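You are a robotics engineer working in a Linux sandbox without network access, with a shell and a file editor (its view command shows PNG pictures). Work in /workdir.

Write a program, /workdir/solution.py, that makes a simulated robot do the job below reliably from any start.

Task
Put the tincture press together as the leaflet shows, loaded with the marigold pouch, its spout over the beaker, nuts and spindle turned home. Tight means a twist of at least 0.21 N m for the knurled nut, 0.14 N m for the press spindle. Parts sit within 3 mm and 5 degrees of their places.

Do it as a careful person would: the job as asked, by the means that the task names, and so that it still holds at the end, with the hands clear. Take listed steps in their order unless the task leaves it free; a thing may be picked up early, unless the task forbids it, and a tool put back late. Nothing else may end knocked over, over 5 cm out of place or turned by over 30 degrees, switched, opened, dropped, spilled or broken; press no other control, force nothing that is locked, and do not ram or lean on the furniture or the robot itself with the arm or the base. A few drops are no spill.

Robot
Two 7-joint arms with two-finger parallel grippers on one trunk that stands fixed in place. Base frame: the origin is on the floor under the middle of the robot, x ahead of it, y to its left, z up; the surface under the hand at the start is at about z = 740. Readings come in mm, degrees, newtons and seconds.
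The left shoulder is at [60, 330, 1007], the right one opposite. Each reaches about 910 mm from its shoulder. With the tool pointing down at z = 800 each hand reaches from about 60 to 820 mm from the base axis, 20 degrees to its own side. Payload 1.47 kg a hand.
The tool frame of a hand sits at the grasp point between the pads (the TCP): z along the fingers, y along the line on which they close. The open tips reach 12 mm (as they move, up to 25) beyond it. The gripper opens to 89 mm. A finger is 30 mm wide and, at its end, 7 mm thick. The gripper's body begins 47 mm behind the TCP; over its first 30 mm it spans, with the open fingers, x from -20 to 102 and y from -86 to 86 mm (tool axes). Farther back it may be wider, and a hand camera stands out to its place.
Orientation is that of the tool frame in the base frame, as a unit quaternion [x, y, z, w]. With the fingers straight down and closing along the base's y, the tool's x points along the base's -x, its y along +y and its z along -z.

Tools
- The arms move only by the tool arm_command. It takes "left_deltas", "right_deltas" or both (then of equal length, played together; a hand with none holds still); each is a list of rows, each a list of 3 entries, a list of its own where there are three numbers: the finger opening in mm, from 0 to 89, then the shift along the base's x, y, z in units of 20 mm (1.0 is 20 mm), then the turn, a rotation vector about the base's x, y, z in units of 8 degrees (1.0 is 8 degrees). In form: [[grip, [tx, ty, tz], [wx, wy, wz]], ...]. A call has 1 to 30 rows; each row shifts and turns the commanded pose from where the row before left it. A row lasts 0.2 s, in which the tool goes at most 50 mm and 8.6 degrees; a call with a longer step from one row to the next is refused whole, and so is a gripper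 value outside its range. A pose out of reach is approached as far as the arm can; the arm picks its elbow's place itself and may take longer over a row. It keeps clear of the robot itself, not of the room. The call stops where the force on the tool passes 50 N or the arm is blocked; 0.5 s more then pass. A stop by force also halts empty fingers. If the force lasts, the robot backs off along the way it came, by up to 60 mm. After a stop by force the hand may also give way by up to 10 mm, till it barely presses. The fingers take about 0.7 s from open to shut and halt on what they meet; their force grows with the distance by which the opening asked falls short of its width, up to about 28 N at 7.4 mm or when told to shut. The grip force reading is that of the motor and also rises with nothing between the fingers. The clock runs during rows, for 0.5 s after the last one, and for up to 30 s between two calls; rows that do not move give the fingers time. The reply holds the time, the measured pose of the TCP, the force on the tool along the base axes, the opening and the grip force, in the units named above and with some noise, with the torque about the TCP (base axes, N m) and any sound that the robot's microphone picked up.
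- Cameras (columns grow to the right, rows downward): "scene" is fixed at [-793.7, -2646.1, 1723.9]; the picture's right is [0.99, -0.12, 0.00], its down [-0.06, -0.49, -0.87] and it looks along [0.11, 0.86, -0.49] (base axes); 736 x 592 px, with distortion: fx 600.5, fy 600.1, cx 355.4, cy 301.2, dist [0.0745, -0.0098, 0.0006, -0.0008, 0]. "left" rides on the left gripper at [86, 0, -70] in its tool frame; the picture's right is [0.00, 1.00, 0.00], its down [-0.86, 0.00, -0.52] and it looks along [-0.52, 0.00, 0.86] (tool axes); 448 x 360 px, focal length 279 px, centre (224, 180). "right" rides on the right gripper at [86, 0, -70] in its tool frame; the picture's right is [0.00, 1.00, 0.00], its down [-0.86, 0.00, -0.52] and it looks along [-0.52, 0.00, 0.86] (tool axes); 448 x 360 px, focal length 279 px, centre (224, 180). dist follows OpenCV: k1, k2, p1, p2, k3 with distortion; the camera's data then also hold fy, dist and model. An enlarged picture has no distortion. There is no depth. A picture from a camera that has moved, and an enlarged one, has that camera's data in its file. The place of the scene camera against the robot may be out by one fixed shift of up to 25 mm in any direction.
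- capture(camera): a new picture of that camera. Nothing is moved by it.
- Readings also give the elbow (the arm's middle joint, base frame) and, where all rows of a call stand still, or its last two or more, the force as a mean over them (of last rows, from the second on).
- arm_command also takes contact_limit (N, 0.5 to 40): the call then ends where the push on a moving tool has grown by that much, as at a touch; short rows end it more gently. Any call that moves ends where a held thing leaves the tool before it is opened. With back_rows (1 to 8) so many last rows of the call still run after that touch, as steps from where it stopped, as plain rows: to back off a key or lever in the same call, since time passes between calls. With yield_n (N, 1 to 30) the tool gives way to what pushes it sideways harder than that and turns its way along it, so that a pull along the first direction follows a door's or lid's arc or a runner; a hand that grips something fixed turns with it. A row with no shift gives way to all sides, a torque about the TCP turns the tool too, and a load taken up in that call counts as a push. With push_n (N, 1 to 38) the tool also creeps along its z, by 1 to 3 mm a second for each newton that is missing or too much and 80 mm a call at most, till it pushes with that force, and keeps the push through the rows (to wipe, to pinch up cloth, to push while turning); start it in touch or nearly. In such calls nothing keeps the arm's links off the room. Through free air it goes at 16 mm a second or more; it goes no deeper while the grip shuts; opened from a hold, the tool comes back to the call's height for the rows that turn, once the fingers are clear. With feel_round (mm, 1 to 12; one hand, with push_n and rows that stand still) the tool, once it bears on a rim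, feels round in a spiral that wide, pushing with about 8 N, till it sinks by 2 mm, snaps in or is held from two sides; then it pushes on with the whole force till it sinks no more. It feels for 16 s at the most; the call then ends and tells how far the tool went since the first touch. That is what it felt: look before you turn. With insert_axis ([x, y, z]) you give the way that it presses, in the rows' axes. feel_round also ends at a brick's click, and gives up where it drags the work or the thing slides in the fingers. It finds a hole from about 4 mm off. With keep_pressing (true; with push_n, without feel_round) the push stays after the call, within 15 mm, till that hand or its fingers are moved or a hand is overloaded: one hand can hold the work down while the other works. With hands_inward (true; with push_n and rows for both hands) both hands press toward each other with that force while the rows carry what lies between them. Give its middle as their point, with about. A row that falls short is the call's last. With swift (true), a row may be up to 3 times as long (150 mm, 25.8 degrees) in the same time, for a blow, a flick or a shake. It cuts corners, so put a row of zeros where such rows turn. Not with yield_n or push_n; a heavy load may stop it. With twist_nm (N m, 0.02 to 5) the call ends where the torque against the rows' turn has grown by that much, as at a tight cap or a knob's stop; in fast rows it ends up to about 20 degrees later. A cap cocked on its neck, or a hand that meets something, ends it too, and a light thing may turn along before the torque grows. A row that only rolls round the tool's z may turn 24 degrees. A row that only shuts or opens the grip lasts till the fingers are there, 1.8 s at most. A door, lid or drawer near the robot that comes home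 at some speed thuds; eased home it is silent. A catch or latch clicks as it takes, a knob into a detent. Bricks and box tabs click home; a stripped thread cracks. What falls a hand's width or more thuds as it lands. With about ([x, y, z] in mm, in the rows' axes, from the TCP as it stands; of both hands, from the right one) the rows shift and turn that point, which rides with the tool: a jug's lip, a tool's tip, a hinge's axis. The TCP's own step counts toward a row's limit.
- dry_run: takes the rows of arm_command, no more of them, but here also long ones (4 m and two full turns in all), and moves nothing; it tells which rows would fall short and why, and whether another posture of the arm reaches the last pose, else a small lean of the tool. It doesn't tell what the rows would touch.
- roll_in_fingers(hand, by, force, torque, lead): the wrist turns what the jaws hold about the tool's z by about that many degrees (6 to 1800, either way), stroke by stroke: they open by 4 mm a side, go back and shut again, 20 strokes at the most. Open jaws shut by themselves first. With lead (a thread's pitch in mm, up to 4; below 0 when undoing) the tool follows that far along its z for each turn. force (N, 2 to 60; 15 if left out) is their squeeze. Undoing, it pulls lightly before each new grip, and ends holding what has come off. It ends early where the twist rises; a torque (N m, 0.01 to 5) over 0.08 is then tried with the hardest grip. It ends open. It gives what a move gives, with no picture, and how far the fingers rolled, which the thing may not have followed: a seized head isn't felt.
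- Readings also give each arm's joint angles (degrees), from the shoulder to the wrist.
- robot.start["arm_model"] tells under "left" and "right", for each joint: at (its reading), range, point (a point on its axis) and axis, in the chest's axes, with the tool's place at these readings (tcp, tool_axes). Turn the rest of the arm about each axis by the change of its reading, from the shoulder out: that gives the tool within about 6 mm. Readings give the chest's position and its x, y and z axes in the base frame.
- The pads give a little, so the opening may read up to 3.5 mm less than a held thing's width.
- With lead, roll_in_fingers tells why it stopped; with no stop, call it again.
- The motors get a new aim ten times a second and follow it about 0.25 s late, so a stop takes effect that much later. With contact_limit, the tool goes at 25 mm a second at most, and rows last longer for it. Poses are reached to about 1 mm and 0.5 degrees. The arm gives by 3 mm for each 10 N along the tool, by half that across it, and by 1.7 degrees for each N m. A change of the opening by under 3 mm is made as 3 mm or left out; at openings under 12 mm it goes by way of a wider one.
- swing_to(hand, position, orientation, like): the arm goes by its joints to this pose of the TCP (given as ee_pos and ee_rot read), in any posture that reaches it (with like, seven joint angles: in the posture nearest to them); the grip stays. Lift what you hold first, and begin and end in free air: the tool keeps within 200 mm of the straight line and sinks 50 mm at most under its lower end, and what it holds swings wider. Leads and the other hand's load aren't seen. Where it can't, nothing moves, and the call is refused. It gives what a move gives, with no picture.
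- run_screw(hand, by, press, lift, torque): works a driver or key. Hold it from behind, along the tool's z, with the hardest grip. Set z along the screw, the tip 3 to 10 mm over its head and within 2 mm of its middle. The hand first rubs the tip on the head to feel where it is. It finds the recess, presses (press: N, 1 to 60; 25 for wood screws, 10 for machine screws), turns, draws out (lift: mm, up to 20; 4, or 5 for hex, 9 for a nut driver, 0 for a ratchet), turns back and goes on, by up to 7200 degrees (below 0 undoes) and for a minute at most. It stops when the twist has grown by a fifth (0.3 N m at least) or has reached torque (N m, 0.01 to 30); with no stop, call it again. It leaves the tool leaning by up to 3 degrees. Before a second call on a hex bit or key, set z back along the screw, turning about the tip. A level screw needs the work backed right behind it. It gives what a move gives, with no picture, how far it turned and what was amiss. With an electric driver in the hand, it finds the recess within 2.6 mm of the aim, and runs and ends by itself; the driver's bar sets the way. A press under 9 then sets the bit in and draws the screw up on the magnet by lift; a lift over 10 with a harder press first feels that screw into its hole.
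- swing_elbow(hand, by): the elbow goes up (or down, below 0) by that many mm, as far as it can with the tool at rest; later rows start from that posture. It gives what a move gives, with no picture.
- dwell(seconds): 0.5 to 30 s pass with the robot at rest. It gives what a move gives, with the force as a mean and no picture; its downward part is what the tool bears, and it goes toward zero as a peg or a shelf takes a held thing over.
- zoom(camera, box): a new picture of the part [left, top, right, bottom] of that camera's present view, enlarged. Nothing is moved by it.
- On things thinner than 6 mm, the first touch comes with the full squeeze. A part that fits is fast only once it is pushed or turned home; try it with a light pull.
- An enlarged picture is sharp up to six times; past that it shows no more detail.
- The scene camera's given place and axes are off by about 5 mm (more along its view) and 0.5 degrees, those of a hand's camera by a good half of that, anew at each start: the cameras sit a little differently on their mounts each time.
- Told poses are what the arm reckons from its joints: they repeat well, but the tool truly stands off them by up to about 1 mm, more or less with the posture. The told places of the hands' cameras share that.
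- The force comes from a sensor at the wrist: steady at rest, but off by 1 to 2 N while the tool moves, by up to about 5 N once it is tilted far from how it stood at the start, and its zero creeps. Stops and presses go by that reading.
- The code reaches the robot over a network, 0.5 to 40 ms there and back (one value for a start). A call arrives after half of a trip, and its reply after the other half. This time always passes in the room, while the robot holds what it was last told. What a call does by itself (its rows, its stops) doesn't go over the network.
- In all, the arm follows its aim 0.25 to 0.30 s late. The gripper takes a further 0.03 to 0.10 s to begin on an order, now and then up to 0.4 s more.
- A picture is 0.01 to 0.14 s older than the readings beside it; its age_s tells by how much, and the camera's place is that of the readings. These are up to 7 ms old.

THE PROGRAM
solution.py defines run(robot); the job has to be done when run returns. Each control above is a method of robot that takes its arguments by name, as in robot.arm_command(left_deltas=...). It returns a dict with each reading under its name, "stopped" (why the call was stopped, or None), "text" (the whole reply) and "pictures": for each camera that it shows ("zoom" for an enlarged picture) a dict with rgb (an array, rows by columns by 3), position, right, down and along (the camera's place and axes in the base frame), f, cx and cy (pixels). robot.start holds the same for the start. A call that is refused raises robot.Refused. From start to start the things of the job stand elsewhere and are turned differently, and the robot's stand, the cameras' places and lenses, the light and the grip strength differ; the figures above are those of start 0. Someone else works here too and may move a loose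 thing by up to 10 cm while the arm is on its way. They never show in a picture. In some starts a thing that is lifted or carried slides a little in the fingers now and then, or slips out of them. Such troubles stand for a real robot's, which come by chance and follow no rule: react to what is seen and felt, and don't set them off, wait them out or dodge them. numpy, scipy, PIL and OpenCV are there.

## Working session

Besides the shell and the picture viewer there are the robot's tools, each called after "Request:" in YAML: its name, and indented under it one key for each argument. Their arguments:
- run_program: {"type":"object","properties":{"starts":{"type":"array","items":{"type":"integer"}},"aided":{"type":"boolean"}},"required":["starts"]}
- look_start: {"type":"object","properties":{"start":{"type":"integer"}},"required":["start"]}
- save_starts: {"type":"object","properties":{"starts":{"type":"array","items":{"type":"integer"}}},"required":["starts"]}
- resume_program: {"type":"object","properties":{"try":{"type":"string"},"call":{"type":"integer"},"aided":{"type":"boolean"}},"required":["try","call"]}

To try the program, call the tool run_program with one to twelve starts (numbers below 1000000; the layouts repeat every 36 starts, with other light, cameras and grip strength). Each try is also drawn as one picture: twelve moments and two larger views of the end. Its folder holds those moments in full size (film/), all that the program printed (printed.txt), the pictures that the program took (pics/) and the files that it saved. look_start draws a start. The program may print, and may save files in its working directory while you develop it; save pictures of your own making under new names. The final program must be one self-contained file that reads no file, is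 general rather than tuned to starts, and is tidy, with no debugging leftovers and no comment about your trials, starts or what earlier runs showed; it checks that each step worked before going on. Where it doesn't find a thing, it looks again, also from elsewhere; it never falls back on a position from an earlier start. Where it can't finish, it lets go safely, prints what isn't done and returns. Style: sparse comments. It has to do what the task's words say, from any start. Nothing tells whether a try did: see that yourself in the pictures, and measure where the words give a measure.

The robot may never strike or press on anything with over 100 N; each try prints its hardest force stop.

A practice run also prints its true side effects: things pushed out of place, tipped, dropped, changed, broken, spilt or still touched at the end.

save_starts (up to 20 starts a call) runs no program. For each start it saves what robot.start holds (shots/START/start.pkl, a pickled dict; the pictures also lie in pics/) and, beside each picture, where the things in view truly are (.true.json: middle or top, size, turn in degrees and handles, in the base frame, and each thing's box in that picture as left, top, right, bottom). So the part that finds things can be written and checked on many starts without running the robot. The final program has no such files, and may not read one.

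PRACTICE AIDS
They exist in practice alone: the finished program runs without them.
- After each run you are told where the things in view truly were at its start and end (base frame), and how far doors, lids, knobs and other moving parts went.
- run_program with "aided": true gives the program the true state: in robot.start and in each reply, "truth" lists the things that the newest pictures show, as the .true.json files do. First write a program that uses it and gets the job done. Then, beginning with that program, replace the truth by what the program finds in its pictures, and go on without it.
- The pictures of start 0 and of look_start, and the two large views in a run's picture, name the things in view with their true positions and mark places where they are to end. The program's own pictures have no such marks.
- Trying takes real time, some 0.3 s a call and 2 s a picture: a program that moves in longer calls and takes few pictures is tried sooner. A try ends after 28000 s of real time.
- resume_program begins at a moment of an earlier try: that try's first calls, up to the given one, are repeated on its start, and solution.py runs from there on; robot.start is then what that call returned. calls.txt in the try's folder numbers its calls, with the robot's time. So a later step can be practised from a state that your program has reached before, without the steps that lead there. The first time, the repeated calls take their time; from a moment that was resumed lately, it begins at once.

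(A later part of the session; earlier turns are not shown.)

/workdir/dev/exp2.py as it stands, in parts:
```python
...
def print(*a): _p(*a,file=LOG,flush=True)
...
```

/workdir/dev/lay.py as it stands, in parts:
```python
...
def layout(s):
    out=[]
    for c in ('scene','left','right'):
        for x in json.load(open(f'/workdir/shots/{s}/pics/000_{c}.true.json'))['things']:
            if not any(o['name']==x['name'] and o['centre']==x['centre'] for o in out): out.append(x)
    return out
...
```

```bash
cd /workdir && cat src/e_arm.py src/f_plan.py
```

```text
# ---------------------------------------------------------------- the arms

REACH = 644  # from the shoulder to the wrist


class Arm:
    def __init__(self, robot, hand):
        self.robot, self.hand = robot, hand
        self.side = 1 if hand == "left" else -1
        self.shoulder = np.add(robot.start["chest position"], robot.start["arm_model"][hand]["point"][1])
        self.mount, self.table_tint = np.eye(4), np.zeros(2)
        self.opening, self.load, self.grasp = 89.0, None, None
        self.rest = tool_pose((340, 410 * self.side, 1130), 0, 20)
        self.read(robot.start)
        self.aim = self.tool
        first = robot.start["pictures"][hand]
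        self.camera, self.focal = inverse(self.tool) @ told_camera(first), first["f"]
        self.frame = np.array(first["rgb"].shape[1::-1])

    def read(self, reply):
        self.tool = pose(reply[self.hand + "_ee_pos"], Rotation.from_quat(reply[self.hand + "_ee_rot"]).as_rotvec(degrees=True))
        self.force = np.array(reply.get(self.hand + "_mean force", reply[self.hand + "_contact_force"]))
        self.torque = np.array(reply[self.hand + "_wrist_torque"])
        self.gap, self.joints, self.stopped = reply[self.hand + "_finger_gap"], reply[self.hand + "_joint angles"], reply["stopped"]
        if self.load:
            self.load.place = self.tool @ self.grasp

    def row(self, A, B):
        return [self.opening, ((B - A)[:3, 3] / 20).tolist(), (turn_between(A, B) / 8).tolist()]

    def play(self, poses, **options):
        """Commands these poses one after the other; False if the arm stopped on the way."""
        aims, stride = [self.aim], 3 if options.get("swift") else 1
        for T in poses:
            last = aims[-1]
            shift, turn = (T - last)[:3, 3], turn_between(last, T)
            count = int(max(length(shift) / 48, length(turn) / 8.4) / stride) + 1
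            aims += [pose(k / count * shift) @ turned(last, k / count * turn, last[:3, 3]) for k in range(1, count + 1)]
        rows = [self.row(*pair) for pair in itertools.pairwise(aims)]
        for first in range(0, len(rows), 30):
            self.read(self.robot.arm_command(**{self.hand + "_deltas": rows[first:first + 30]}, **options))
            if self.stopped:
                self.aim = self.tool
                if "row's line" in self.stopped:
                    way = unit((aims[-1] - aims[0])[:3, 3])
                    self.aim = pose(way * (way @ (self.tool - aims[0])[:3, 3])) @ aims[0]
                return False
        self.aim = aims[-1]
        return True

    def can_follow(self, poses):
        poses = [self.aim, *poses[::-1][::1 + len(poses) // 30][::-1]]
        reply = self.robot.dry_run(**{self.hand + "_deltas": [self.row(*pair) for pair in itertools.pairwise(poses)]})
        log("DRY", reply["text"]) if "fall short" in reply["text"] else None  # DEV
        return "fall short" not in reply["text"]

    def move(self, poses):
        """Goes through poses that should be free, and comes to rest."""
        if not self.play([*poses, poses[-1]]) or length((self.tool - self.aim)[:3, 3]) > 4:
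            self.aim = self.tool
            raise Trouble(f"the {self.hand} arm was stopped on its way")

    def corrected(self, T):
        """The aim that brings the tool to T, given what it now falls short of its aim."""
        return self.aim @ inverse(self.tool) @ T

    def descend(self, distance, limit, gently=(0, 0)):
        """Goes down till it feels limit newtons, at a creep over so many mm at the start and the end; True at a touch."""
        depths = [0.0]
        while depths[-1] < distance:
            creep = depths[-1] < gently[0] or depths[-1] >= distance - gently[1]
            depths.append(min(depths[-1] + 1, distance) if creep else min(depths[-1] + 4.5, distance - gently[1]))
        if not self.play([raised(self.aim, -depth) for depth in depths[1:]] or [self.aim], contact_limit=limit):
            if "as much as was asked" not in self.stopped:
                raise Trouble(f"the {self.hand} arm was stopped on its way down")
            return True
        return False

    def grip(self, opening):
        self.opening = float(np.clip(opening, 0, 89))
        self.play([self.aim])

    def holds(self, kind):
        return abs(self.gap - kind.width) < 2.6

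    def swing(self, T):
        """Goes to T by the joints, into the plain elbow-up posture."""
        like = [-20, -50, 8, 140, 10, 60, -10]
        orientation = Rotation.from_matrix(T[:3, :3]).as_quat().tolist()
        self.read(self.robot.swing_to(hand=self.hand, position=T[:3, 3].tolist(), orientation=orientation, like=like))
        self.aim = self.tool

    def coordinates(self, T):
        """Position, yaw, tilt and roll, with the yaw counted on from the arm's own bearing as the wrist does."""
        (yaw, tilt, roll), out = tool_angles(T), bearing(T[:3, 3] - self.shoulder)
        return np.array([*T[:3, 3], out + wrap(yaw - out), tilt, roll])

    def posture(self, tools):
        """For each pose the room left to the joints' limits (about in mm, below 0 out of reach), the wrist and the elbow."""
        tcp, z = tools[:, :3, 3], tools[:, :3, 2]
        out = unit((tcp - 247 * z - self.shoulder) * (1, 1, 0))
        forearm = out
        for _ in range(4):
            bend = unit(forearm - z * (forearm * z).sum(1)[:, None])
            bend *= np.sign((bend * np.cross(np.cross(out, UP), z)).sum(1))[:, None]
            wrist = tcp - 247 * z - 76 * bend
            far = length(wrist - self.shoulder)
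            line = (wrist - self.shoulder) / far[:, None]
            under = unit(line * line[:, 2:] - UP)
            corner = np.arccos(np.clip((far ** 2 + 351.2 ** 2 - 297.7 ** 2) / (2 * 351.2 * far), -1, 1))[:, None]
            forearm = np.cos(corner + 0.222) * line + np.sin(corner + 0.222) * under
        elbow = wrist - 351.2 * (np.cos(corner) * line + np.sin(corner) * under)
        pitch = np.degrees(np.arctan2((forearm * bend).sum(1), (forearm * z).sum(1)))
        roll = np.degrees(np.arccos(np.clip((bend * tools[:, :3, 0]).sum(1), -1, 1)))
        room = np.min([REACH - far, far - 205, 3 * (pitch - 16), 3 * (160 - roll)], 0)
        return room, wrist, elbow

    def within_reach(self, tools):
        """The poses, drawn in toward the shoulder where they are too far out."""
        for _ in range(4):
            out = self.posture(tools)[1] - self.shoulder
            tools = pose(-unit(out * (1, 1, 0)) * np.maximum(length(out) - REACH + 5, 0)[:, None]) @ tools
        return tools

    def capture(self):
        return Picture(self.robot.capture(camera=self.hand)["pictures"][self.hand], self)

    def zoom(self, box):
        return Picture(self.robot.zoom(camera=self.hand, box=[float(v) for v in box])["pictures"]["zoom"], self)

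    def close_up(self, points):
        """An enlarged picture that holds these points."""
        local = apply(inverse(self.tool @ self.camera @ self.mount), points)
        pixels = self.frame / 2 + self.focal * local[:, :2] / np.maximum(local[:, 2:], 20)
        low, high = np.clip([pixels.min(0), pixels.max(0)], 0, self.frame)
        size = self.frame * np.clip(((high - low + 10) / self.frame).max(), 1 / 6, 1)
        corner = np.clip((low + high - size) / 2, 0, self.frame - size)
        return self.zoom([*corner, *(corner + size)]) if size[0] < self.frame[0] else self.capture()

    def overview(self):
        """The whole view at twice the size, pieced together from four enlarged quarters brought to one exposure."""
        whole = self.capture()
        width, height = self.frame // 2
        corners = [(u, v) for v in (0, height) for u in (0, width)]
        quarters = [self.zoom([u, v, u + width, v + height]).rgb for u, v in corners]
        gains = [whole.rgb[v:v + height, u:u + width].mean() / rgb.mean() for (u, v), rgb in zip(corners, quarters)]
        quarters = [(rgb * gain / max(gains)).astype(np.uint8) for rgb, gain in zip(quarters, gains)]
        whole.rgb = np.vstack([np.hstack(quarters[:2]), np.hstack(quarters[2:])])
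        whole.f, whole.centre = 2 * whole.f, 2 * whole.centre + 0.5
        return whole


# ---------------------------------------------------------------- room to move

def gaps(balls, prisms, give=0.0):
    """The distance from each ball (x, y, z, radius) to each upright prism, whose top is taken lower by give."""
    x, y, yaw, half_x, half_y, radius, bore, top = prisms.T.astype(np.float32)
    balls = balls.astype(np.float32)[..., None]
    dx, dy = balls[..., 0, :] - x, balls[..., 1, :] - y
    cos, sin = np.cos(np.radians(yaw)), np.sin(np.radians(yaw))
    across = np.hypot(np.maximum(abs(dx * cos + dy * sin) - half_x, 0), np.maximum(abs(dy * cos - dx * sin) - half_y, 0))
    across = np.maximum(np.maximum(across - radius, bore - across), 0)
    return np.hypot(across, np.maximum(balls[..., 2, :] - top + give, 0)) - balls[..., 3, :]


def block(x0, x1, y0, y1, top):
    return [(x0 + x1) / 2, (y0 + y1) / 2, 0, abs(x1 - x0) / 2, abs(y1 - y0) / 2, 0, 0, top]


def clearance(arm, tools, balls, prisms, give=0.0):
    """For each pose and each prism near by, the least distance from the balls that the tool carries and from the forearm."""
    _, wrist, elbow = arm.posture(tools)
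    links = wrist[:, None] + np.array([0, 0.25, 0.5])[:, None] * (elbow - wrist)[:, None]
    centres = np.concatenate([apply(tools, balls[:, :3]), links], 1)
    radii = np.broadcast_to(np.append(balls[:, 3], [60, 55, 55])[:, None], (*centres.shape[:2], 1))
    balls = np.concatenate([centres, radii], -1)
    near = gaps(balls[:, ::5].reshape(-1, 4), prisms).min(0) < 120
    near[0] = True
    return np.vstack([gaps(batch, prisms[near], give).min(1) for batch in np.array_split(balls, 1 + len(tools) // 40)])


def route(arm, goal, prisms):
    """Poses that lead up, across and down to the goal, as low as the prisms allow."""
    balls = gripper_balls(max(arm.gap, arm.opening))
    if arm.load:
        underside = apply(arm.grasp, arm.load.shape.underside())
        balls = np.vstack([balls, np.column_stack([underside, np.zeros(len(underside))])])
    start, end = arm.coordinates(arm.aim), arm.coordinates(goal)
    for height in np.arange(min(start[2], end[2]), 1220, 20):
        corners = np.array([start, start, end, end])
        corners[1:3, 2] = np.maximum(corners[1:3, 2], height)
        if length((end - start)[:2]) < 3 and length((end - start)[3:]) < 3:
            corners[1:3] = end
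        legs = [np.linspace(a, b, 2 + int(max(length((b - a)[:3]) / 44, length((b - a)[3:]) / 7.8)))
                for a, b in itertools.pairwise(corners)]
        path, across = np.vstack(legs), np.repeat([False, True, False], [len(leg) for leg in legs])
        tools = arm.within_reach(tool_pose(path[:, :3], *path[:, 3:].T))
        drawn_in = length(tools[:, :3, 3] - path[:, :3]) > 3
        free = clearance(arm, tools, balls, prisms).min(1)
        if free[across].min() > 18 and (free[drawn_in] > 8).all() and arm.posture(tools)[0].min() > -3:
            repeated = np.append(True, length(np.diff(path, axis=0)) < 0.01)
            return list(tools[~repeated | (np.roll(repeated, -1) < np.roll(repeated, 1))]) or [tools[-1]]
    raise Trouble(f"the {arm.hand} arm has no free way")


# ---------------------------------------------------------------- choosing a hold

@functools.cache
def holds_of(kind):
    """The poses of the tool, in a part's frame, in which it may hold the part, and a cost for each."""
    tilts = (-10, -5, 0, 5, 10, 15) if kind is PAN else (-20, -10, 0, 5, 10, 15, 20, 25, 30, 36, 42)
    holds, costs = [], []
    for tilt in tilts:
        # The part's axis crosses the pads near their lower corner, and that corner stays at the kind's height.
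        inset = np.clip(4 / np.tan(np.radians(max(abs(tilt), 1))), 6, 15) * (1 if tilt >= 0 else -1)
        hold = tool_pose((-inset, 0, kind.low), 0, tilt) @ pose((15 * np.sign(inset), 0, -finger_reach(kind.width)))
        if kind is PAN:
            ways = [(spin(angle) @ pose((50.8, 0, 0)) @ spin(turn), abs(tilt))
                    for angle in (0, 25, 50, 130, 150, -150, -130, -50, -25) for turn in (90, -90)]
        elif kind is BAR:
            ways = [(pose((0, along, 0)) @ spin(90), abs(along) / 3) for along in (0, -25, 25)]
        else:
            ways = [(np.eye(4), 0)]
        holds += [way @ hold for way, _ in ways]
        costs += [cost + (tilt / 10) ** 2 * (2 if tilt < 0 else 1) for _, cost in ways]
    return np.array(holds), np.array(costs)


def likenesses(kind):
    """The turns that leave a part of this kind as it was."""
    return spin(np.arange(0, 360, kind.period or 10))


def opening_for(kind):
    return kind.width + 16


def strain(arm, tools, gap, prisms, rise):
    """What each of these poses costs for being near things or near the end of the reach, also when raised by rise."""
    flat = tools.reshape(-1, 4, 4)
    room = np.minimum(arm.posture(flat)[0], arm.posture(raised(flat, rise))[0])
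    turn = wrap(yaw_of(flat) - bearing(flat[:, :3, 3] - arm.shoulder))
    able = (room > 6) & (np.abs(turn) < 150) & (arm.side * flat[:, 1, 3] > -260)
    cost = np.full(len(flat), np.inf)
    if able.any():
        free = np.maximum(clearance(arm, flat[able], gripper_balls(gap), prisms, 4), 0.1)
        cramped = np.where(free.min(1) > 3.5, (300 / free ** 2).sum(1), np.inf)
        cost[able] = cramped + 150 / (room[able] + 5) + (turn[able] / 80) ** 2
    return cost.reshape(tools.shape[:-2])


def stroke_strain(arm, tools, pivot, sweep, gap, prisms):
    """The highest strain on the way when each of these poses is turned clockwise about the pivot by sweep."""
    return np.max([strain(arm, turned(tools, -angle * UP, pivot), gap, prisms, 0) for angle in np.arange(0, sweep + 1, 30)], 0)


class Station:
    """A place where a part is taken or left, with the strain of each arm, hold and turn of the part there."""

    def __init__(self, arms, kind, place, prisms, gap, rise, sweep=0):
        self.places = place @ likenesses(kind)
        tools = self.places @ holds_of(kind)[0][:, None]
        self.costs = np.array([strain(arm, tools, gap, prisms, rise) for arm in arms])
        if sweep:
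            self.costs += np.array([stroke_strain(arm, tools, place[:3, 3], sweep, gap, prisms) for arm in arms]) / 3


def best_carry(kind, source, target):
    """The cheapest way from one station to another: its cost, the arm's number, the hold and the part's two poses."""
    holds, costs = holds_of(kind)
    total = source.costs.min(2) + target.costs.min(2) + costs
    best = np.unravel_index(total.argmin(), total.shape)
    return total[best], best[0], holds[best[1]], *(station.places[station.costs[best].argmin()] for station in (source, target))
```

```bash
cd /workdir; cat dev/build.sh dev/hook.py; cat dev/collect2.py
```

```text
#!/bin/bash
# build.sh FILE...: sources + hooks + given dev files; build.sh final: tidy program
cd /workdir
if [ "$1" = final ]; then cat src/*.py | grep -v '# DEV$' > solution.py
else cat src/*.py dev/hook.py "$@" > solution.py; fi
python -m py_compile solution.py && wc -l solution.py
# ---- development hooks
import pickle as _pk, time as _tm
_LOG = open('log.txt', 'w'); _T0 = _tm.time(); _CLOCK = [0.0]; _N = [0]
np.set_printoptions(suppress=True, precision=2, linewidth=200)
def log(*a):
    print(f'[{_N[0]} {_CLOCK[0]:.0f}s rt{_tm.time() - _T0:.0f}]', *[round(float(x), 2) if isinstance(x, (float, np.floating)) else x for x in a], file=_LOG, flush=True)
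class Spy:
    def __init__(s, robot): s.robot = robot; s.start = robot.start; s.Refused = robot.Refused; s.truth = robot.start.get('truth'); s.last = robot.start
    def __getattr__(s, name):
        def call(**kw):
            r = getattr(s.robot, name)(**kw); _N[0] += 1
            if 'clock' in r: _CLOCK[0] = r['clock']
            if r.get('truth'): s.truth = r['truth']
            if 'left_elbow' in r: s.last = r
            if 'out of reach' in r['text']: log('REACH', [l for l in r['text'].split('\n') if 'out of reach' in l])
            if r.get('stopped') and 'as much as was asked' not in r['stopped']: log('STOP', r['stopped'][:110])
            for l in r['text'].split('\n'):
                if 'sound' in l or 'heard' in l or 'microphone' in l: log('SOUND', l)
            return r
        return call
def keep(p, tag, extra=None):
    _pk.dump(dict(png=cv2.imencode('.png', p.rgb)[1], f=p.f, centre=p.centre, told=p.told, tool=p.tool, gap=p.gap0, hand=p.arm.hand,
                  mount=p.arm.mount, camera=p.arm.camera, extra=extra, tint=p.arm.table_tint), open(f'{tag}.pkl', 'wb'))
_pinit = Picture.__init__
def _pi(s, data, arm): _pinit(s, data, arm); s.gap0 = arm.gap
Picture.__init__ = _pi
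def glide(arm, T):
    a, b = tool_angles(arm.aim), tool_angles(T)
    n = int(max(length(T[:3, 3] - arm.aim[:3, 3]) / 45, length(b - a) / 8)) + 2
    arm.play([tool_pose(arm.aim[:3, 3] + s * (T[:3, 3] - arm.aim[:3, 3]), *(a + s * (b - a))) for s in np.r_[np.linspace(0, 1, n)[1:], 1]])
def run(robot):
    robot = Spy(robot)
    arms = [Arm(robot, h) for h in ('left', 'right')]
    for arm in arms:
        arm.play([raised(arm.aim, max(0, 1100 - arm.aim[2, 3]))])
        arm.swing(tool_pose((410, 390 * arm.side, 1130), 0, 31))
    things = {}
    def note():
        for t in robot.truth or []: things[t['name'], round(t['centre'][0] / 9), round(t['centre'][1] / 9)] = t
    for t in robot.start['truth']: things[t['name'], round(t['centre'][0] / 9), round(t['centre'][1] / 9)] = t
    for arm in arms:
        F = []
        for g in (15, 45, 89):
            arm.grip(g)
            for k, box in enumerate([[0, 206, 192, 360], [256, 206, 448, 360]] if g == 89 else [[114, 183, 334, 360]]):
                F.append(arm.zoom(box)); keep(F[-1], f'{arm.hand}_f{g}{k}')
        calibrate(arm, F)
        for k, (x, y) in enumerate(((410, 390), (690, 390), (690, 130), (410, 130))):
            arm.play([tool_pose((x, y * arm.side, 1130), 0, 31)] * 2); keep(arm.overview(), f'{arm.hand}_s{k}'); note()
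        t = [t for t in things.values() if t['name'] == 'press spindle'][0]; axis = np.array([t['centre'][0] - 30, t['centre'][1] + 300, 740.])
        out = bearing(axis - arm.shoulder)
        for k, rel in enumerate((-60, 60)):
            for back in range(0, 200, 10):
                T = tool_pose(axis * (1, 1, 0) + 1120 * UP - 38 * heading(out + rel) - (20 + back) * heading(out), out + rel, 31)
                if arm.posture(T[None])[0][0] > 5: break
            glide(arm, T)
            keep(arm.close_up(axis + grid((-120, 56), (-104, 104), [14])), f'{arm.hand}_v{k}0')
            for j, (x, y) in enumerate(RODS):
                keep(arm.close_up(axis + grid((-12, 12), (y - 12, y + 12), (170, 212))), f'{arm.hand}_v{k}{j + 1}')
        for n, t in enumerate(list(things.values())):
            c = np.array(t['centre'])
            if t['name'] in ('leaflet', 'press base') or c[1] * arm.side < 0 or 'jar' in t['name']: continue
            arm.swing(tool_pose((410, 390 * arm.side, 1130), 0, 31))
            out = bearing(c - arm.shoulder)
            for k, (rel, tilt) in enumerate(((-50, 30), (0, 10), (60, 0))):
                T = tool_pose((0, 0, 0), out + rel, tilt); cam = T @ arm.camera
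                d = (c[2] - 1010 - cam[2, 3]) / cam[2, 2]
                T[:3, 3] = c - cam[:3, 3] - d * cam[:3, 2]
                for back in range(0, 160, 10):
                    if arm.posture(T[None])[0][0] > 5: break
                    T = pose(-10 * heading(out)) @ T
                else: continue
                glide(arm, T)
                r = max(t['size'][:2]) / 2 + 8; r = 95 if 'pan' in t['name'] else r
                keep(arm.close_up(c + grid((-r, r), (-r, r), (-t['size'][2] / 2, t['size'][2] / 2))), f'{arm.hand}_c{n}_{k}', t)
        arm.swing(tool_pose((330, 420 * arm.side, 1130), 0, 20))
    log('done')
```

```bash
cd /workdir && cat dev/lib.py dev/data.py dev/t5.py dev/t2.py dev/t4.py dev/lay.py; cat dev/exp2.py; ls runs | tail -50; ls start0/pics
```

```text
import glob,pickle,sys
sys.path.insert(0,'/workdir/dev')
for _f in sorted(glob.glob('/workdir/src/*.py')): exec(compile(open(_f).read(),_f,'exec'))
from rect import tile
def log(*a): pass
np.set_printoptions(suppress=True,precision=2,linewidth=170)
def loadpic(f,mount=None):
    d=pickle.load(open(f,'rb')); T=np.eye(4); T[:3,:3]=Rotation.from_quat(d['ee_rot']).as_matrix(); T[:3,3]=d['ee_pos']
    return Picture(d,T,d['gap'],mount)
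def overlay(pic,pts,col=(0,255,255),up=2,im=None,gamma=0.7):
    if im is None: im=cv2.resize((255*(pic.rgb/255.)**gamma).astype(np.uint8),None,fx=up,fy=up,interpolation=cv2.INTER_CUBIC)
    for u,v in pic.project(pts): cv2.circle(im,(int(((u+.5)*up-.5)*8),int(((v+.5)*up-.5)*8)),8,col,-1,cv2.LINE_AA,3)
    return im
def loadmosaic(f,mount=None):
    d=pickle.load(open(f,'rb')); T=np.eye(4); T[:3,:3]=Rotation.from_quat(d['ee_rot']).as_matrix(); T[:3,3]=d['ee_pos']
    d['rgb']=np.vstack([np.hstack([cv2.imdecode(t['rgb'],1) for t in r]) for r in d['tiles']])
    return Picture(d,T,d['gap'],mount)
class FakeArm:
    def __init__(s,hand='left'): s.hand=hand; s.mount=np.eye(4); s.table_tint=np.zeros(2); s.tool=np.eye(4); s.gap=89; s.load=s.grasp=None
def kept(f,arm=None):
    d=pickle.load(open(f,'rb'))
    if arm is None: arm=FakeArm(d['hand']); arm.mount=d['mount']; arm.table_tint=d['tint']
    arm.camera=inverse(d['tool'])@d['told']; arm.gap=d['gap']; t=d['told']
    p=Picture(dict(rgb=cv2.imdecode(d['png'],1),f=d['f'],cx=d['centre'][0]+.5,cy=d['centre'][1]+.5,right=t[:3,0],down=t[:3,1],along=t[:3,2],position=t[:3,3]),arm)
    p.gap0=d['gap']; p.extra=d.get('extra'); return p
from lib import *
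from lay import layout
import time
RUNS=sorted(glob.glob('/workdir/runs/024_start*'),key=lambda r:int(r.split('start')[-1]))
STOCK=(BASE,*(st.kind for st in LEAFLET))
NAME={'small beaker':'beaker'}
def truth_parts(s):
    out=[]; L=layout(s%36); K={k.name:k for k in STOCK}
    for t in L:
        k=K.get(NAME.get(t['name'],t['name']))
        if not k or k is BASE: continue
        at=np.array([*t['centre'][:2],t['foot_top_z'][0]]); yaw=t['yaw']
        if k is PAN: yaw+=90; at=at+10.3*heading(yaw)
        if k is BAR: yaw+=90
        out.append(Part(k,pose(at,yaw*UP)))
        if k is SPINDLE: out.append(Part(BASE,pose((at[0]-30,at[1]+300,740))))
    return out
def rods_of(base): return [Part(ROD,base.place@pose((*at,0)),True) for at in RODS]
def load(run):
    D={}
    for h in('left','right'):
        a=FakeArm(h); D[h]=dict(arm=a,F=[kept(f,a) for f in sorted(glob.glob(f'{run}/{h}_f*.pkl'))],S=[kept(f,a) for f in sorted(glob.glob(f'{run}/{h}_s*.pkl'))],V=[kept(f,a) for f in sorted(glob.glob(f'{run}/{h}_v*.pkl'))])
    return D
def vec(T): return np.r_[T[:3,3],Rotation.from_matrix(T[:3,:3]).as_rotvec(degrees=True)]
from t2 import *
import types
log=lambda *a:None
def fake_robot(s):
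    st=pickle.load(open(f'/workdir/shots/{s}/start.pkl','rb')); return types.SimpleNamespace(start=st)
if __name__=='__main__':
  for s in range(int(sys.argv[1]),int(sys.argv[2])):
    r=fake_robot(s); arms=[Arm(r,h) for h in('left','right')]; parts=truth_parts(s); base=[p for p in parts if p.kind is BASE][0]; parts+=rods_of(base)
    ax=base.at; fix=[block(-100,110,-280,280,1080),block(ax[0]+8,ax[0]+52,ax[1]-150,ax[1]-325,748),block(ax[0]+5,ax[0]+55,ax[1]-275,ax[1]-325,776)]
    line=f'{s:2d} {ax[:2]} '; t0=time.process_time()
    for st in LEAFLET:
        k=st.kind; onto=[p for p in parts if p.kind is st.onto][0]; seat=onto.place@pose(st.seat); best=None
        for part in [p for p in parts if p.kind is k and not p.seated]:
            prisms=np.vstack([fix]+[p.shape.prisms(p.place) for p in parts if p is not part])
            a=Station(arms,k,part.place,prisms,opening_for(k),k.lift); b=Station(arms,k,seat,prisms,k.width+9,base.at[2]+ROD_TOP+20-seat[2,3] if k not in(SPINDLE,WHEEL) else st.depth+25,60*bool(st.pitch))
            c=best_carry(k,a,b)
            if best is None or c[0]<best[0][0]: best=c,part,a.costs.min(),b.costs.min()
        if best is None: line+='none '; continue
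        c,part,ma,mb=best; line+=f"{k.name.split()[-1][:4]} {'LR'[c[1]]}{tool_angles(c[2])[1]:.0f}:{c[0]:.0f}"+(f'!!({ma:.0f},{mb:.0f})' if c[0]>70 else '')+' '
        part.place=raised(c[4],-st.sink); part.seated=True
    print(line,f'{time.process_time()-t0:.0f}s',flush=True)
from data2 import *
RUNS=RUNS+RUNS2
M=pickle.load(open('/workdir/dev/m24.pkl','rb'))
def prep(run,fingers_only=True):
    s=int(run.split('start')[-1]); D=load(run)
    for h in D:
        a=D[h]['arm']
        if fingers_only: calibrate(a,D[h]['F'])
        else: a.mount=M[s,h][0]
        pts=plane((480,-300),(700,300),TABLE,8).reshape(-1,3)
        vals=[chroma(sample(p.rgb,p.project(pts[p.shows(pts)]))) for p in D[h]['S'] if p.shows(pts).any()]
        a.table_tint=np.median(np.vstack(vals),0)
    return s,D
if __name__=='__main__':
  for run in RUNS[int(sys.argv[1]):int(sys.argv[2])]:
    s,D=prep(run); pics=D['left']['S']+D['right']['S']; truth=truth_parts(s); found=[]; t0=time.process_time(); line=f'{s}: '
    for kind in STOCK:
        part,score=spot(kind,pics,found,(180,-620),(980,640),TABLE+kind.stand)
        if part is None: line+=f'{kind.name[-5:]} NONE '; continue
        second=spot(kind,pics,found+[part]+[t for t in truth if t.kind is kind],(180,-620),(980,640),TABLE+kind.stand)[1] if len(sys.argv)>3 else 0
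        found.append(part); c=[t for t in truth if t.kind is kind]
        t=min(c,key=lambda t:length(t.at-part.at)) if c else None
        line+=f'{kind.name[-5:]} {score:.2f}({second:.2f})/'+(f'{length(t.at-part.at):.1f}' if t else '?')+(f'/{wrap(yaw_of(t.place)-yaw_of(part.place),kind.period):.0f}' if t and kind.period else '')+' '
    print(line,f'cpu {time.process_time()-t0:.1f}',flush=True)
from t2 import *
ims=[]
for run in RUNS[::3]:
    s,D=prep(run); pics=D['left']['S']+D['right']['S']
    cells=plane((150,-700),(1200,800),TABLE,5); flat=cells.reshape(-1,3)
    best=np.full(len(flat),9.); rough=np.full(len(flat),9.)
    for p in pics:
        shown=p.shows(flat); px=p.project(flat)
        logs=np.log(cv2.GaussianBlur(p.rgb,(0,0),1).astype(np.float32)+4)
        tex=cv2.morphologyEx(logs,cv2.MORPH_GRADIENT,np.ones((9,9),np.uint8)).max(-1)
        d=length(chroma(sample(cv2.blur(p.rgb,(5,5)),px))-p.arm.table_tint); r=sample(tex,px)[:,0]
        best=np.where(shown,np.minimum(best,d),best); rough=np.where(shown,np.minimum(rough,r),rough)
    for v,k in((best,.4),(rough,.5)):
        im=cv2.applyColorMap((np.clip(v/k,0,1)*255).astype(np.uint8).reshape(cells.shape[:2])[::-1,::-1].copy(),cv2.COLORMAP_TURBO)[...,::-1]
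        ims.append(cv2.resize(im,None,fx=1.48,fy=1.48))
    print(s,[D[h]['arm'].table_tint for h in D],[ (t['name'],t['centre'],t['yaw']) for t in layout(s%36) if 'leaf' in t['name'] or 'jar' in t['name']])
tile(ims,'/tmp/a.png')
import json,pickle,numpy as np
def layout(s):
    out=[]
    for c in ('scene','left','right'):
        for x in json.load(open(f'/workdir/shots/{s}/pics/000_{c}.true.json'))['things']:
            if not any(o['name']==x['name'] and o['centre']==x['centre'] for o in out): out.append(x)
    return out
if __name__=='__main__':
    import collections
    A=collections.defaultdict(list)
    for s in range(36):
        L=layout(s)
        sp=[x for x in L if x['name']=='press spindle'][0]['centre']
        ax=np.array([sp[0]-38,sp[1]+300])
        line=f'{s:2d} ax {ax} '
        for x in L:
            A[x['name']].append(list(x['centre'][:2])+list(np.array(x['centre'][:2])-ax)+[np.hypot(x['centre'][0]-60,x['centre'][1]-330),np.hypot(x['centre'][0]-60,x['centre'][1]+330),x['yaw']])
            if x['name'] not in('spacer tube','press spindle'): line+=f"{x['name'].split()[-1][:4] if 'plate' not in x['name'] else x['name'][:5]}({x['centre'][0]:.0f},{x['centre'][1]:.0f}) "
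            if x['name']=='leaflet': line+=str(x['yaw'])+str(x['size'])
        print(line)
    for k,v in A.items():
        v=np.array(v); print(k,len(v),v.min(0).round(),v.max(0).round(), np.minimum(v[:,4],v[:,5]).max().round())
LOG=open('log.txt','w')
_p=print
def print(*a): _p(*a,file=LOG,flush=True)
def tip(g): return 12+55*np.cos(np.arcsin((35.465-(88.9-g)/2)/55))-42.04
def hd(a): return np.array([np.cos(np.radians(a)),np.sin(np.radians(a))])
AX=np.array([508.,70])
def pick(b,h,xy,ztip,w,yaw,op=None,top=1040):
    op=op or min(89,w+25); q=ori(yaw,0)
    b.sw(h,[*xy,1040],q); b.move(h,[*xy,ztip+tip(w)+30],q,grip=op); b.fine(h,[*xy,ztip+tip(w)],q,2)
    b.rows(h,[(op,Z,Z)]*3,'tare')
    b.grip[h]=0; b.rows(h,[(0,Z,Z)],'close'); b.rows(h,[(0,Z,Z)]*3,'still')
    b.move(h,[*xy,top],q); b.rows(h,[(0,Z,Z)]*3,'lifted'); keep(b,h,None,f'p{b.n}_held'); b.n+=1
def descend(b,h,dz,lim=4,step=2,**kw):
    while dz>0:
        n=int(min(30,np.ceil(dz/step))); r=b.rows(h,[(b.grip[h],[0,0,-step],Z)]*n,'down',contact_limit=lim,**kw); dz-=n*step
        if r['stopped']: break
    b.rows(h,[(b.grip[h],Z,Z)]*3,'still')
def place(b,h,xy,z0,dz,yaw,op,top=1040,step=2):
    q=ori(yaw,0); b.move(h,[*xy,top],q); b.move(h,[*xy,z0],q); b.fine(h,[*xy,z0],q,2); keep(b,h,None,f'p{b.n}_hover'); b.n+=1
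    descend(b,h,dz,step=step); keep(b,h,None,f'p{b.n}_down'); b.n+=1
    if op:
        b.grip[h]=op; b.rows(h,[(op,Z,Z)],'open'); b.move(h,[*xy,1060]); keep(b,h,None,f'p{b.n}_after'); b.n+=1
def park(b,h):
    sg=1 if h=='left' else -1
    b.sw(h,[350,450*sg,1080],ori(20*sg,0))
def truth(b,h,name,xy):
    r=b.r.capture(camera=h); L=[t for t in r.get('truth',[]) if name in t['name']]
    L.sort(key=lambda t:np.hypot(*(np.array(t['centre'][:2])-xy)))
    print('truth',name,[(t['centre'],t['yaw'],t['tilt'],t['foot_top_z']) for t in L]); return L[0] if L else None
def pick(b,h,name,xy,ztip,w,yaw,op=None,top=1040,tilt=0,off=lambda t:0):
    op=op or min(89,w+25); q=ori(yaw,tilt); zt=q.apply([0,0,tip(w)]); xy=np.array(xy,float)
    b.sw(h,[*xy,1040],q); b.move(h,np.r_[xy,ztip+60]-zt,q,grip=op)
    t=truth(b,h,name,xy); xy=np.array(t['centre'][:2])+off(t)
    b.move(h,np.r_[xy,ztip+5]-zt,q); b.fine(h,np.r_[xy,ztip]-zt,q,2)
    b.grip[h]=0; b.rows(h,[(0,Z,Z)],'close'); b.rows(h,[(0,Z,Z)]*3,'still')
    b.move(h,np.r_[xy-zt[:2],top],q); b.rows(h,[(0,Z,Z)]*3,'lifted'); keep(b,h,None,f'p{b.n}_held'); b.n+=1
    truth(b,h,name,xy)
    return -zt[:2]
def place(b,h,xy,z0,dz,yaw,op,top=1040,step=2,tilt=0,w=18):
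    q=ori(yaw,tilt); xy=xy-q.apply([0,0,tip(w)])[:2]; b.move(h,[*xy,top],q); b.move(h,[*xy,z0],q); b.fine(h,[*xy,z0],q,2); keep(b,h,None,f'p{b.n}_hover'); b.n+=1
    descend(b,h,dz,step=step); keep(b,h,None,f'p{b.n}_down'); b.n+=1
    if op:
        b.grip[h]=op; b.rows(h,[(op,Z,Z)],'open'); b.move(h,[*xy,1040]); keep(b,h,None,f'p{b.n}_after'); b.n+=1
002_start1
005_start0
006_start0
007_start0
008_start0
009_start0
010_start0
011_start0
012_start0
013_start15
013_start24
013_start28
013_start4
014_start4
015_start4
016_start4
017_start4
018_start4
019_start4
020_start4
021_start0
021_start1
021_start2
021_start3
021_start4
021_start5
022_start7
023_start7
024_start11
024_start12
024_start17
024_start20
024_start23
024_start24
024_start26
024_start31
024_start32
024_start33
024_start34
024_start8
025_start37
025_start39
025_start41
025_start45
025_start49
025_start50
000_left.json
000_left.png
000_right.json
000_right.png
000_scene.json
000_scene.png
```

View /workdir/start0/pics/000_scene.png

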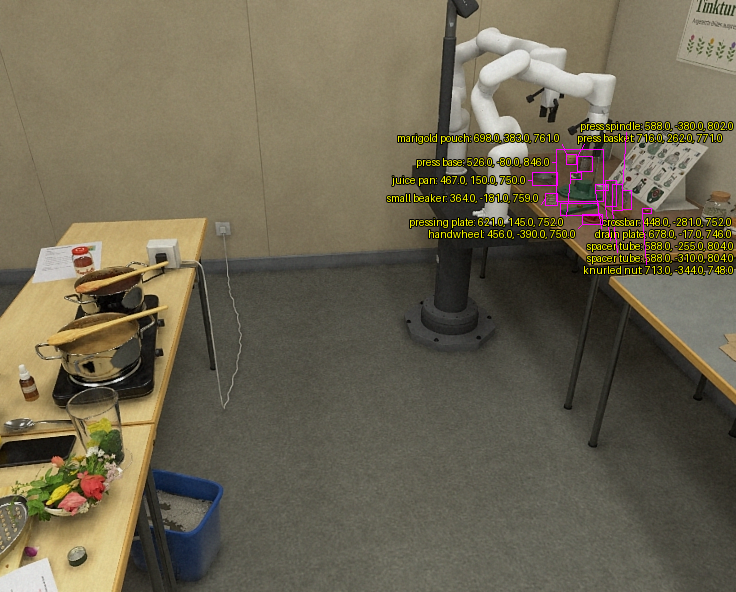

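```bash
cd /workdir/dev && python -c "
from lay import layout
import collections
c=collections.Counter()
for s in range(36):
    for t in layout(s): c[t['name']]+=1
print(c)
for t in layout(0): print(t)
"; cat base.py exp.py | head -80; ls ../runs/020_start4 ../runs/025_start37 | head -40
```

```text
Counter({'spacer tube': 72, 'knurled nut': 72, 'small beaker': 36, 'juice pan': 36, 'drain plate': 36, 'marigold pouch': 36, 'pressing plate': 36, 'crossbar': 36, 'handwheel': 36, 'press spindle': 36, 'press basket': 35, 'press base': 34, 'leaflet': 5, 'yarrow jar': 1})
{'name': 'small beaker', 'centre': [364.0, -181.0, 759.0], 'size': [42.0, 42.0, 38.0], 'yaw': 38.0, 'tilt': 0, 'foot_top_z': [740.0, 778.0], 'box': [545, 193, 557, 205]}
{'name': 'juice pan', 'centre': [467.0, 150.0, 750.0], 'size': [168.0, 125.0, 20.0], 'yaw': 100.0, 'tilt': 0, 'foot_top_z': [740.0, 760.0], 'box': [532, 172, 557, 185]}
{'name': 'drain plate', 'centre': [678.0, -17.0, 746.0], 'size': [52.0, 52.0, 12.0], 'yaw': -45.0, 'tilt': 0, 'foot_top_z': [740.0, 752.0], 'box': [595, 184, 608, 190]}
{'name': 'press basket', 'centre': [716.0, 262.0, 771.0], 'size': [58.0, 58.0, 62.0], 'yaw': 30.0, 'tilt': 0, 'foot_top_z': [740.0, 802.0], 'box': [577, 156, 592, 171]}
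{'name': 'marigold pouch', 'centre': [698.0, 383.0, 761.0], 'size': [50.0, 48.0, 42.0], 'yaw': 99.0, 'tilt': 0, 'foot_top_z': [740.0, 782.0], 'box': [566, 154, 576, 164]}
{'name': 'pressing plate', 'centre': [621.0, 145.0, 752.0], 'size': [52.0, 52.0, 24.0], 'yaw': -169.0, 'tilt': 0, 'foot_top_z': [740.0, 764.0], 'box': [570, 172, 581, 179]}
{'name': 'spacer tube', 'centre': [588.0, -255.0, 804.0], 'size': [18.0, 18.0, 112.0], 'yaw': -90.0, 'tilt': 0, 'foot_top_z': [748.0, 860.0], 'box': [605, 180, 616, 206]}
{'name': 'spacer tube', 'centre': [588.0, -310.0, 804.0], 'size': [18.0, 18.0, 112.0], 'yaw': -90.0, 'tilt': 0, 'foot_top_z': [748.0, 860.0], 'box': [612, 184, 622, 210]}
{'name': 'crossbar', 'centre': [448.0, -281.0, 752.0], 'size': [176.0, 28.0, 24.0], 'yaw': -161.0, 'tilt': 0, 'foot_top_z': [740.0, 764.0], 'box': [560, 203, 598, 215]}
{'name': 'handwheel', 'centre': [456.0, -390.0, 750.0], 'size': [78.0, 78.0, 20.0], 'yaw': 27.0, 'tilt': 0, 'foot_top_z': [740.0, 760.0], 'box': [582, 214, 602, 224]}
{'name': 'knurled nut', 'centre': [368.0, -119.0, 748.0], 'size': [28.0, 28.0, 16.0], 'yaw': 78.0, 'tilt': 0, 'foot_top_z': [740.0, 756.0]}
{'name': 'knurled nut', 'centre': [713.0, -344.0, 748.0], 'size': [28.0, 28.0, 16.0], 'yaw': -61.0, 'tilt': 0, 'foot_top_z': [740.0, 756.0], 'box': [642, 208, 651, 213]}
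{'name': 'press spindle', 'centre': [588.0, -380.0, 802.0], 'size': [28.0, 28.0, 116.0], 'yaw': -90.0, 'tilt': 0, 'foot_top_z': [744.0, 860.0], 'box': [622, 190, 631, 209]}
{'name': 'press base', 'centre': [526.0, -80.0, 846.0], 'size': [196.0, 164.0, 211.0], 'yaw': -90.0, 'tilt': 0, 'foot_top_z': [740.0, 951.0], 'box': [556, 149, 603, 201]}
import numpy as np, pickle, json
from PIL import Image
from scipy.spatial.transform import Rotation as R

def down(yaw=0, pitch=0):
    return R.from_euler('z',yaw,degrees=True)*R.from_euler('y',-pitch,degrees=True)*R.from_quat([0,1,0,0])

class B:
    def __init__(s,robot):
        s.r=robot; s.st=dict(robot.start); s.grip={'left':89,'right':89}; s.n=0
    def upd(s,r):
        s.st.update(r); return r
    def pos(s,h): return np.array(s.st[h+'_ee_pos'],float)
    def rot(s,h): return R.from_quat(s.st[h+'_ee_rot'])
    def move(s,h,p=None,q=None,grip=None,step=40,**kw):
        p0,q0=s.pos(h),s.rot(h)
        p=p0 if p is None else np.array(p,float); q=q0 if q is None else q
        if grip is not None: s.grip[h]=grip
        d=p-p0; w=(q*q0.inv()).as_rotvec(degrees=True)
        n=int(max(1,np.ceil(np.linalg.norm(d)/step),np.ceil(np.linalg.norm(w)/8)))
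        rows=[[s.grip[h],list(d/n/20),list(w/n/8)]]*n
        while rows:
            r=s.upd(s.r.arm_command(**{h+'_deltas':rows[:30]},**kw)); rows=rows[30:]
            if r['stopped']: print('stopped',r['stopped']); break
        return r
    def proj(s,pic,P):
        d=np.array(P,float)-pic['position']
        z=d@pic['along']
        return np.array([pic['cx']+pic['f']*(d@pic['right'])/z,pic['cy']+pic['f']*(d@pic['down'])/z])

CAM_P=np.array([86,0,-70.]); CAM_A=np.array([-0.517,0,0.856]); CAM_D=np.array([-0.856,0,-0.517])
def view(b,h,P,q,dist,size,tag,via=1080,v=0.0,log=[]):
    P=np.array(P,float)
    a=CAM_A+v*CAM_D; a/=np.linalg.norm(a)
    p=P-q.apply(a)*dist-q.apply(CAM_P)
    if via:
        c=b.pos(h); b.move(h,[c[0],c[1],max(via,c[2])]) if c[2]<via-5 else None
        goto(b,h,[p[0],p[1],max(via,p[2])],q)
    b.move(h,p,q)
    shot(b,h,P,size,tag)
def goto(b,h,p,q):
    d=np.array(p)-b.pos(h)
    w=(q*b.rot(h).inv()).as_rotvec(degrees=True)
    if np.linalg.norm(w)>60:
        try:
            b.upd(b.r.swing_to(hand=h,position=list(map(float,p)),orientation=list(map(float,q.as_quat()))))
        except Exception as e: print('swing',e)
    b.move(h,p,q)
def shot(b,h,P,size,tag):
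    q=b.rot(h); C=b.pos(h)+q.apply(CAM_P); d=q.inv().apply(np.array(P)-C)
    z=d@CAM_A; u=224+279.1*d[1]/z; v=180+279.1*(d@CAM_D)/z
    w=min(448,max(75,279.1*size/z)); hh=w*360/448
    l=np.clip(u-w/2,0,448-w); t=np.clip(v-hh/2,0,360-hh)
    r=b.r.zoom(camera=h,box=[int(l),int(t),int(l+w),int(t+hh)])
    pic=dict(r['pictures']['zoom']); pic['ee_pos']=b.pos(h); pic['ee_rot']=b.rot(h).as_quat(); pic['joints']=b.st[h+'_joint angles']; pic['hand']=h; pic['gap']=b.st[h+'_finger_gap']
    pickle.dump(pic,open(f'{tag}.pkl','wb'))
    print(tag,b.pos(h),b.st[h+'_joint angles'])
def ori(yaw,tilt): return down(yaw+180,-tilt)
class X(B):
    def __init__(s,robot,start=None):
        B.__init__(s,robot)
        s.A={h:Arm(start or robot.start,h) for h in('left','right')}
    def sw(s,h,p,q):
        j,e=s.A[h].ik(np.array(p,float),q.as_matrix(),[0,0,0,110,0,70,0])
        return s.upd(s.r.swing_to(hand=h,position=list(map(float,p)),orientation=list(map(float,q.as_quat())),like=list(map(float,j))))
    def rows(s,h,rows,tag='',**kw):
        r=s.upd(s.r.arm_command(**{h+'_deltas':[[float(g),[float(x)/20 for x in d],[float(x)/8 for x in w]] for g,d,w in rows]},**kw))
        s.show(h,tag,r); return r
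    def show(s,h,tag,r):
        e=(s.rot(h)*R.from_quat([1,0,0,0]).inv()).as_euler("ZYX",degrees=True).round(2).tolist()
        extra=[l for l in r['text'].split('\n') if not l.startswith(('left_','right_','clock','chest','left joints','right joints'))]
        print(tag,r['clock'],r[h+'_ee_pos'],e,'F',r[h+'_contact_force'],'T',r[h+'_wrist_torque'],'g',r[h+'_finger_gap'],r[h+'_grasp_force'],extra)
    def fine(s,h,p,q,n=3):
        for i in range(n):
            d=np.array(p)-s.pos(h); w=(q*s.rot(h).inv()).as_rotvec(degrees=True)
            s.rows(h,[(s.grip[h],d,w)],'fine')
Z=[0,0,0]
def keep(b,h,box,tag):
    if box is None: pic=dict(b.r.capture(camera=h)['pictures'][h])
    else: pic=dict(b.r.zoom(camera=h,box=box)['pictures']['zoom'])
../runs/020_start4:
calls.txt
film
film.png
log.txt
p0_held.pkl
p1_hover.pkl
p2_down.pkl
p3_after.pkl
pics
printed.txt
solution.py

../runs/025_start37:
calls.txt
film
film.png
left_c1_0.pkl
left_c1_1.pkl
left_c1_2.pkl
left_c2_0.pkl
left_c2_1.pkl
left_c2_2.pkl
left_c3_0.pkl
left_c3_1.pkl
left_c3_2.pkl
left_c4_0.pkl
left_c4_1.pkl
left_c4_2.pkl
left_c5_0.pkl
left_c5_1.pkl
left_c5_2.pkl
left_f150.pkl
left_f450.pkl
left_f890.pkl
left_f891.pkl
left_s0.pkl
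left_s1.pkl
left_s2.pkl
left_s3.pkl
```

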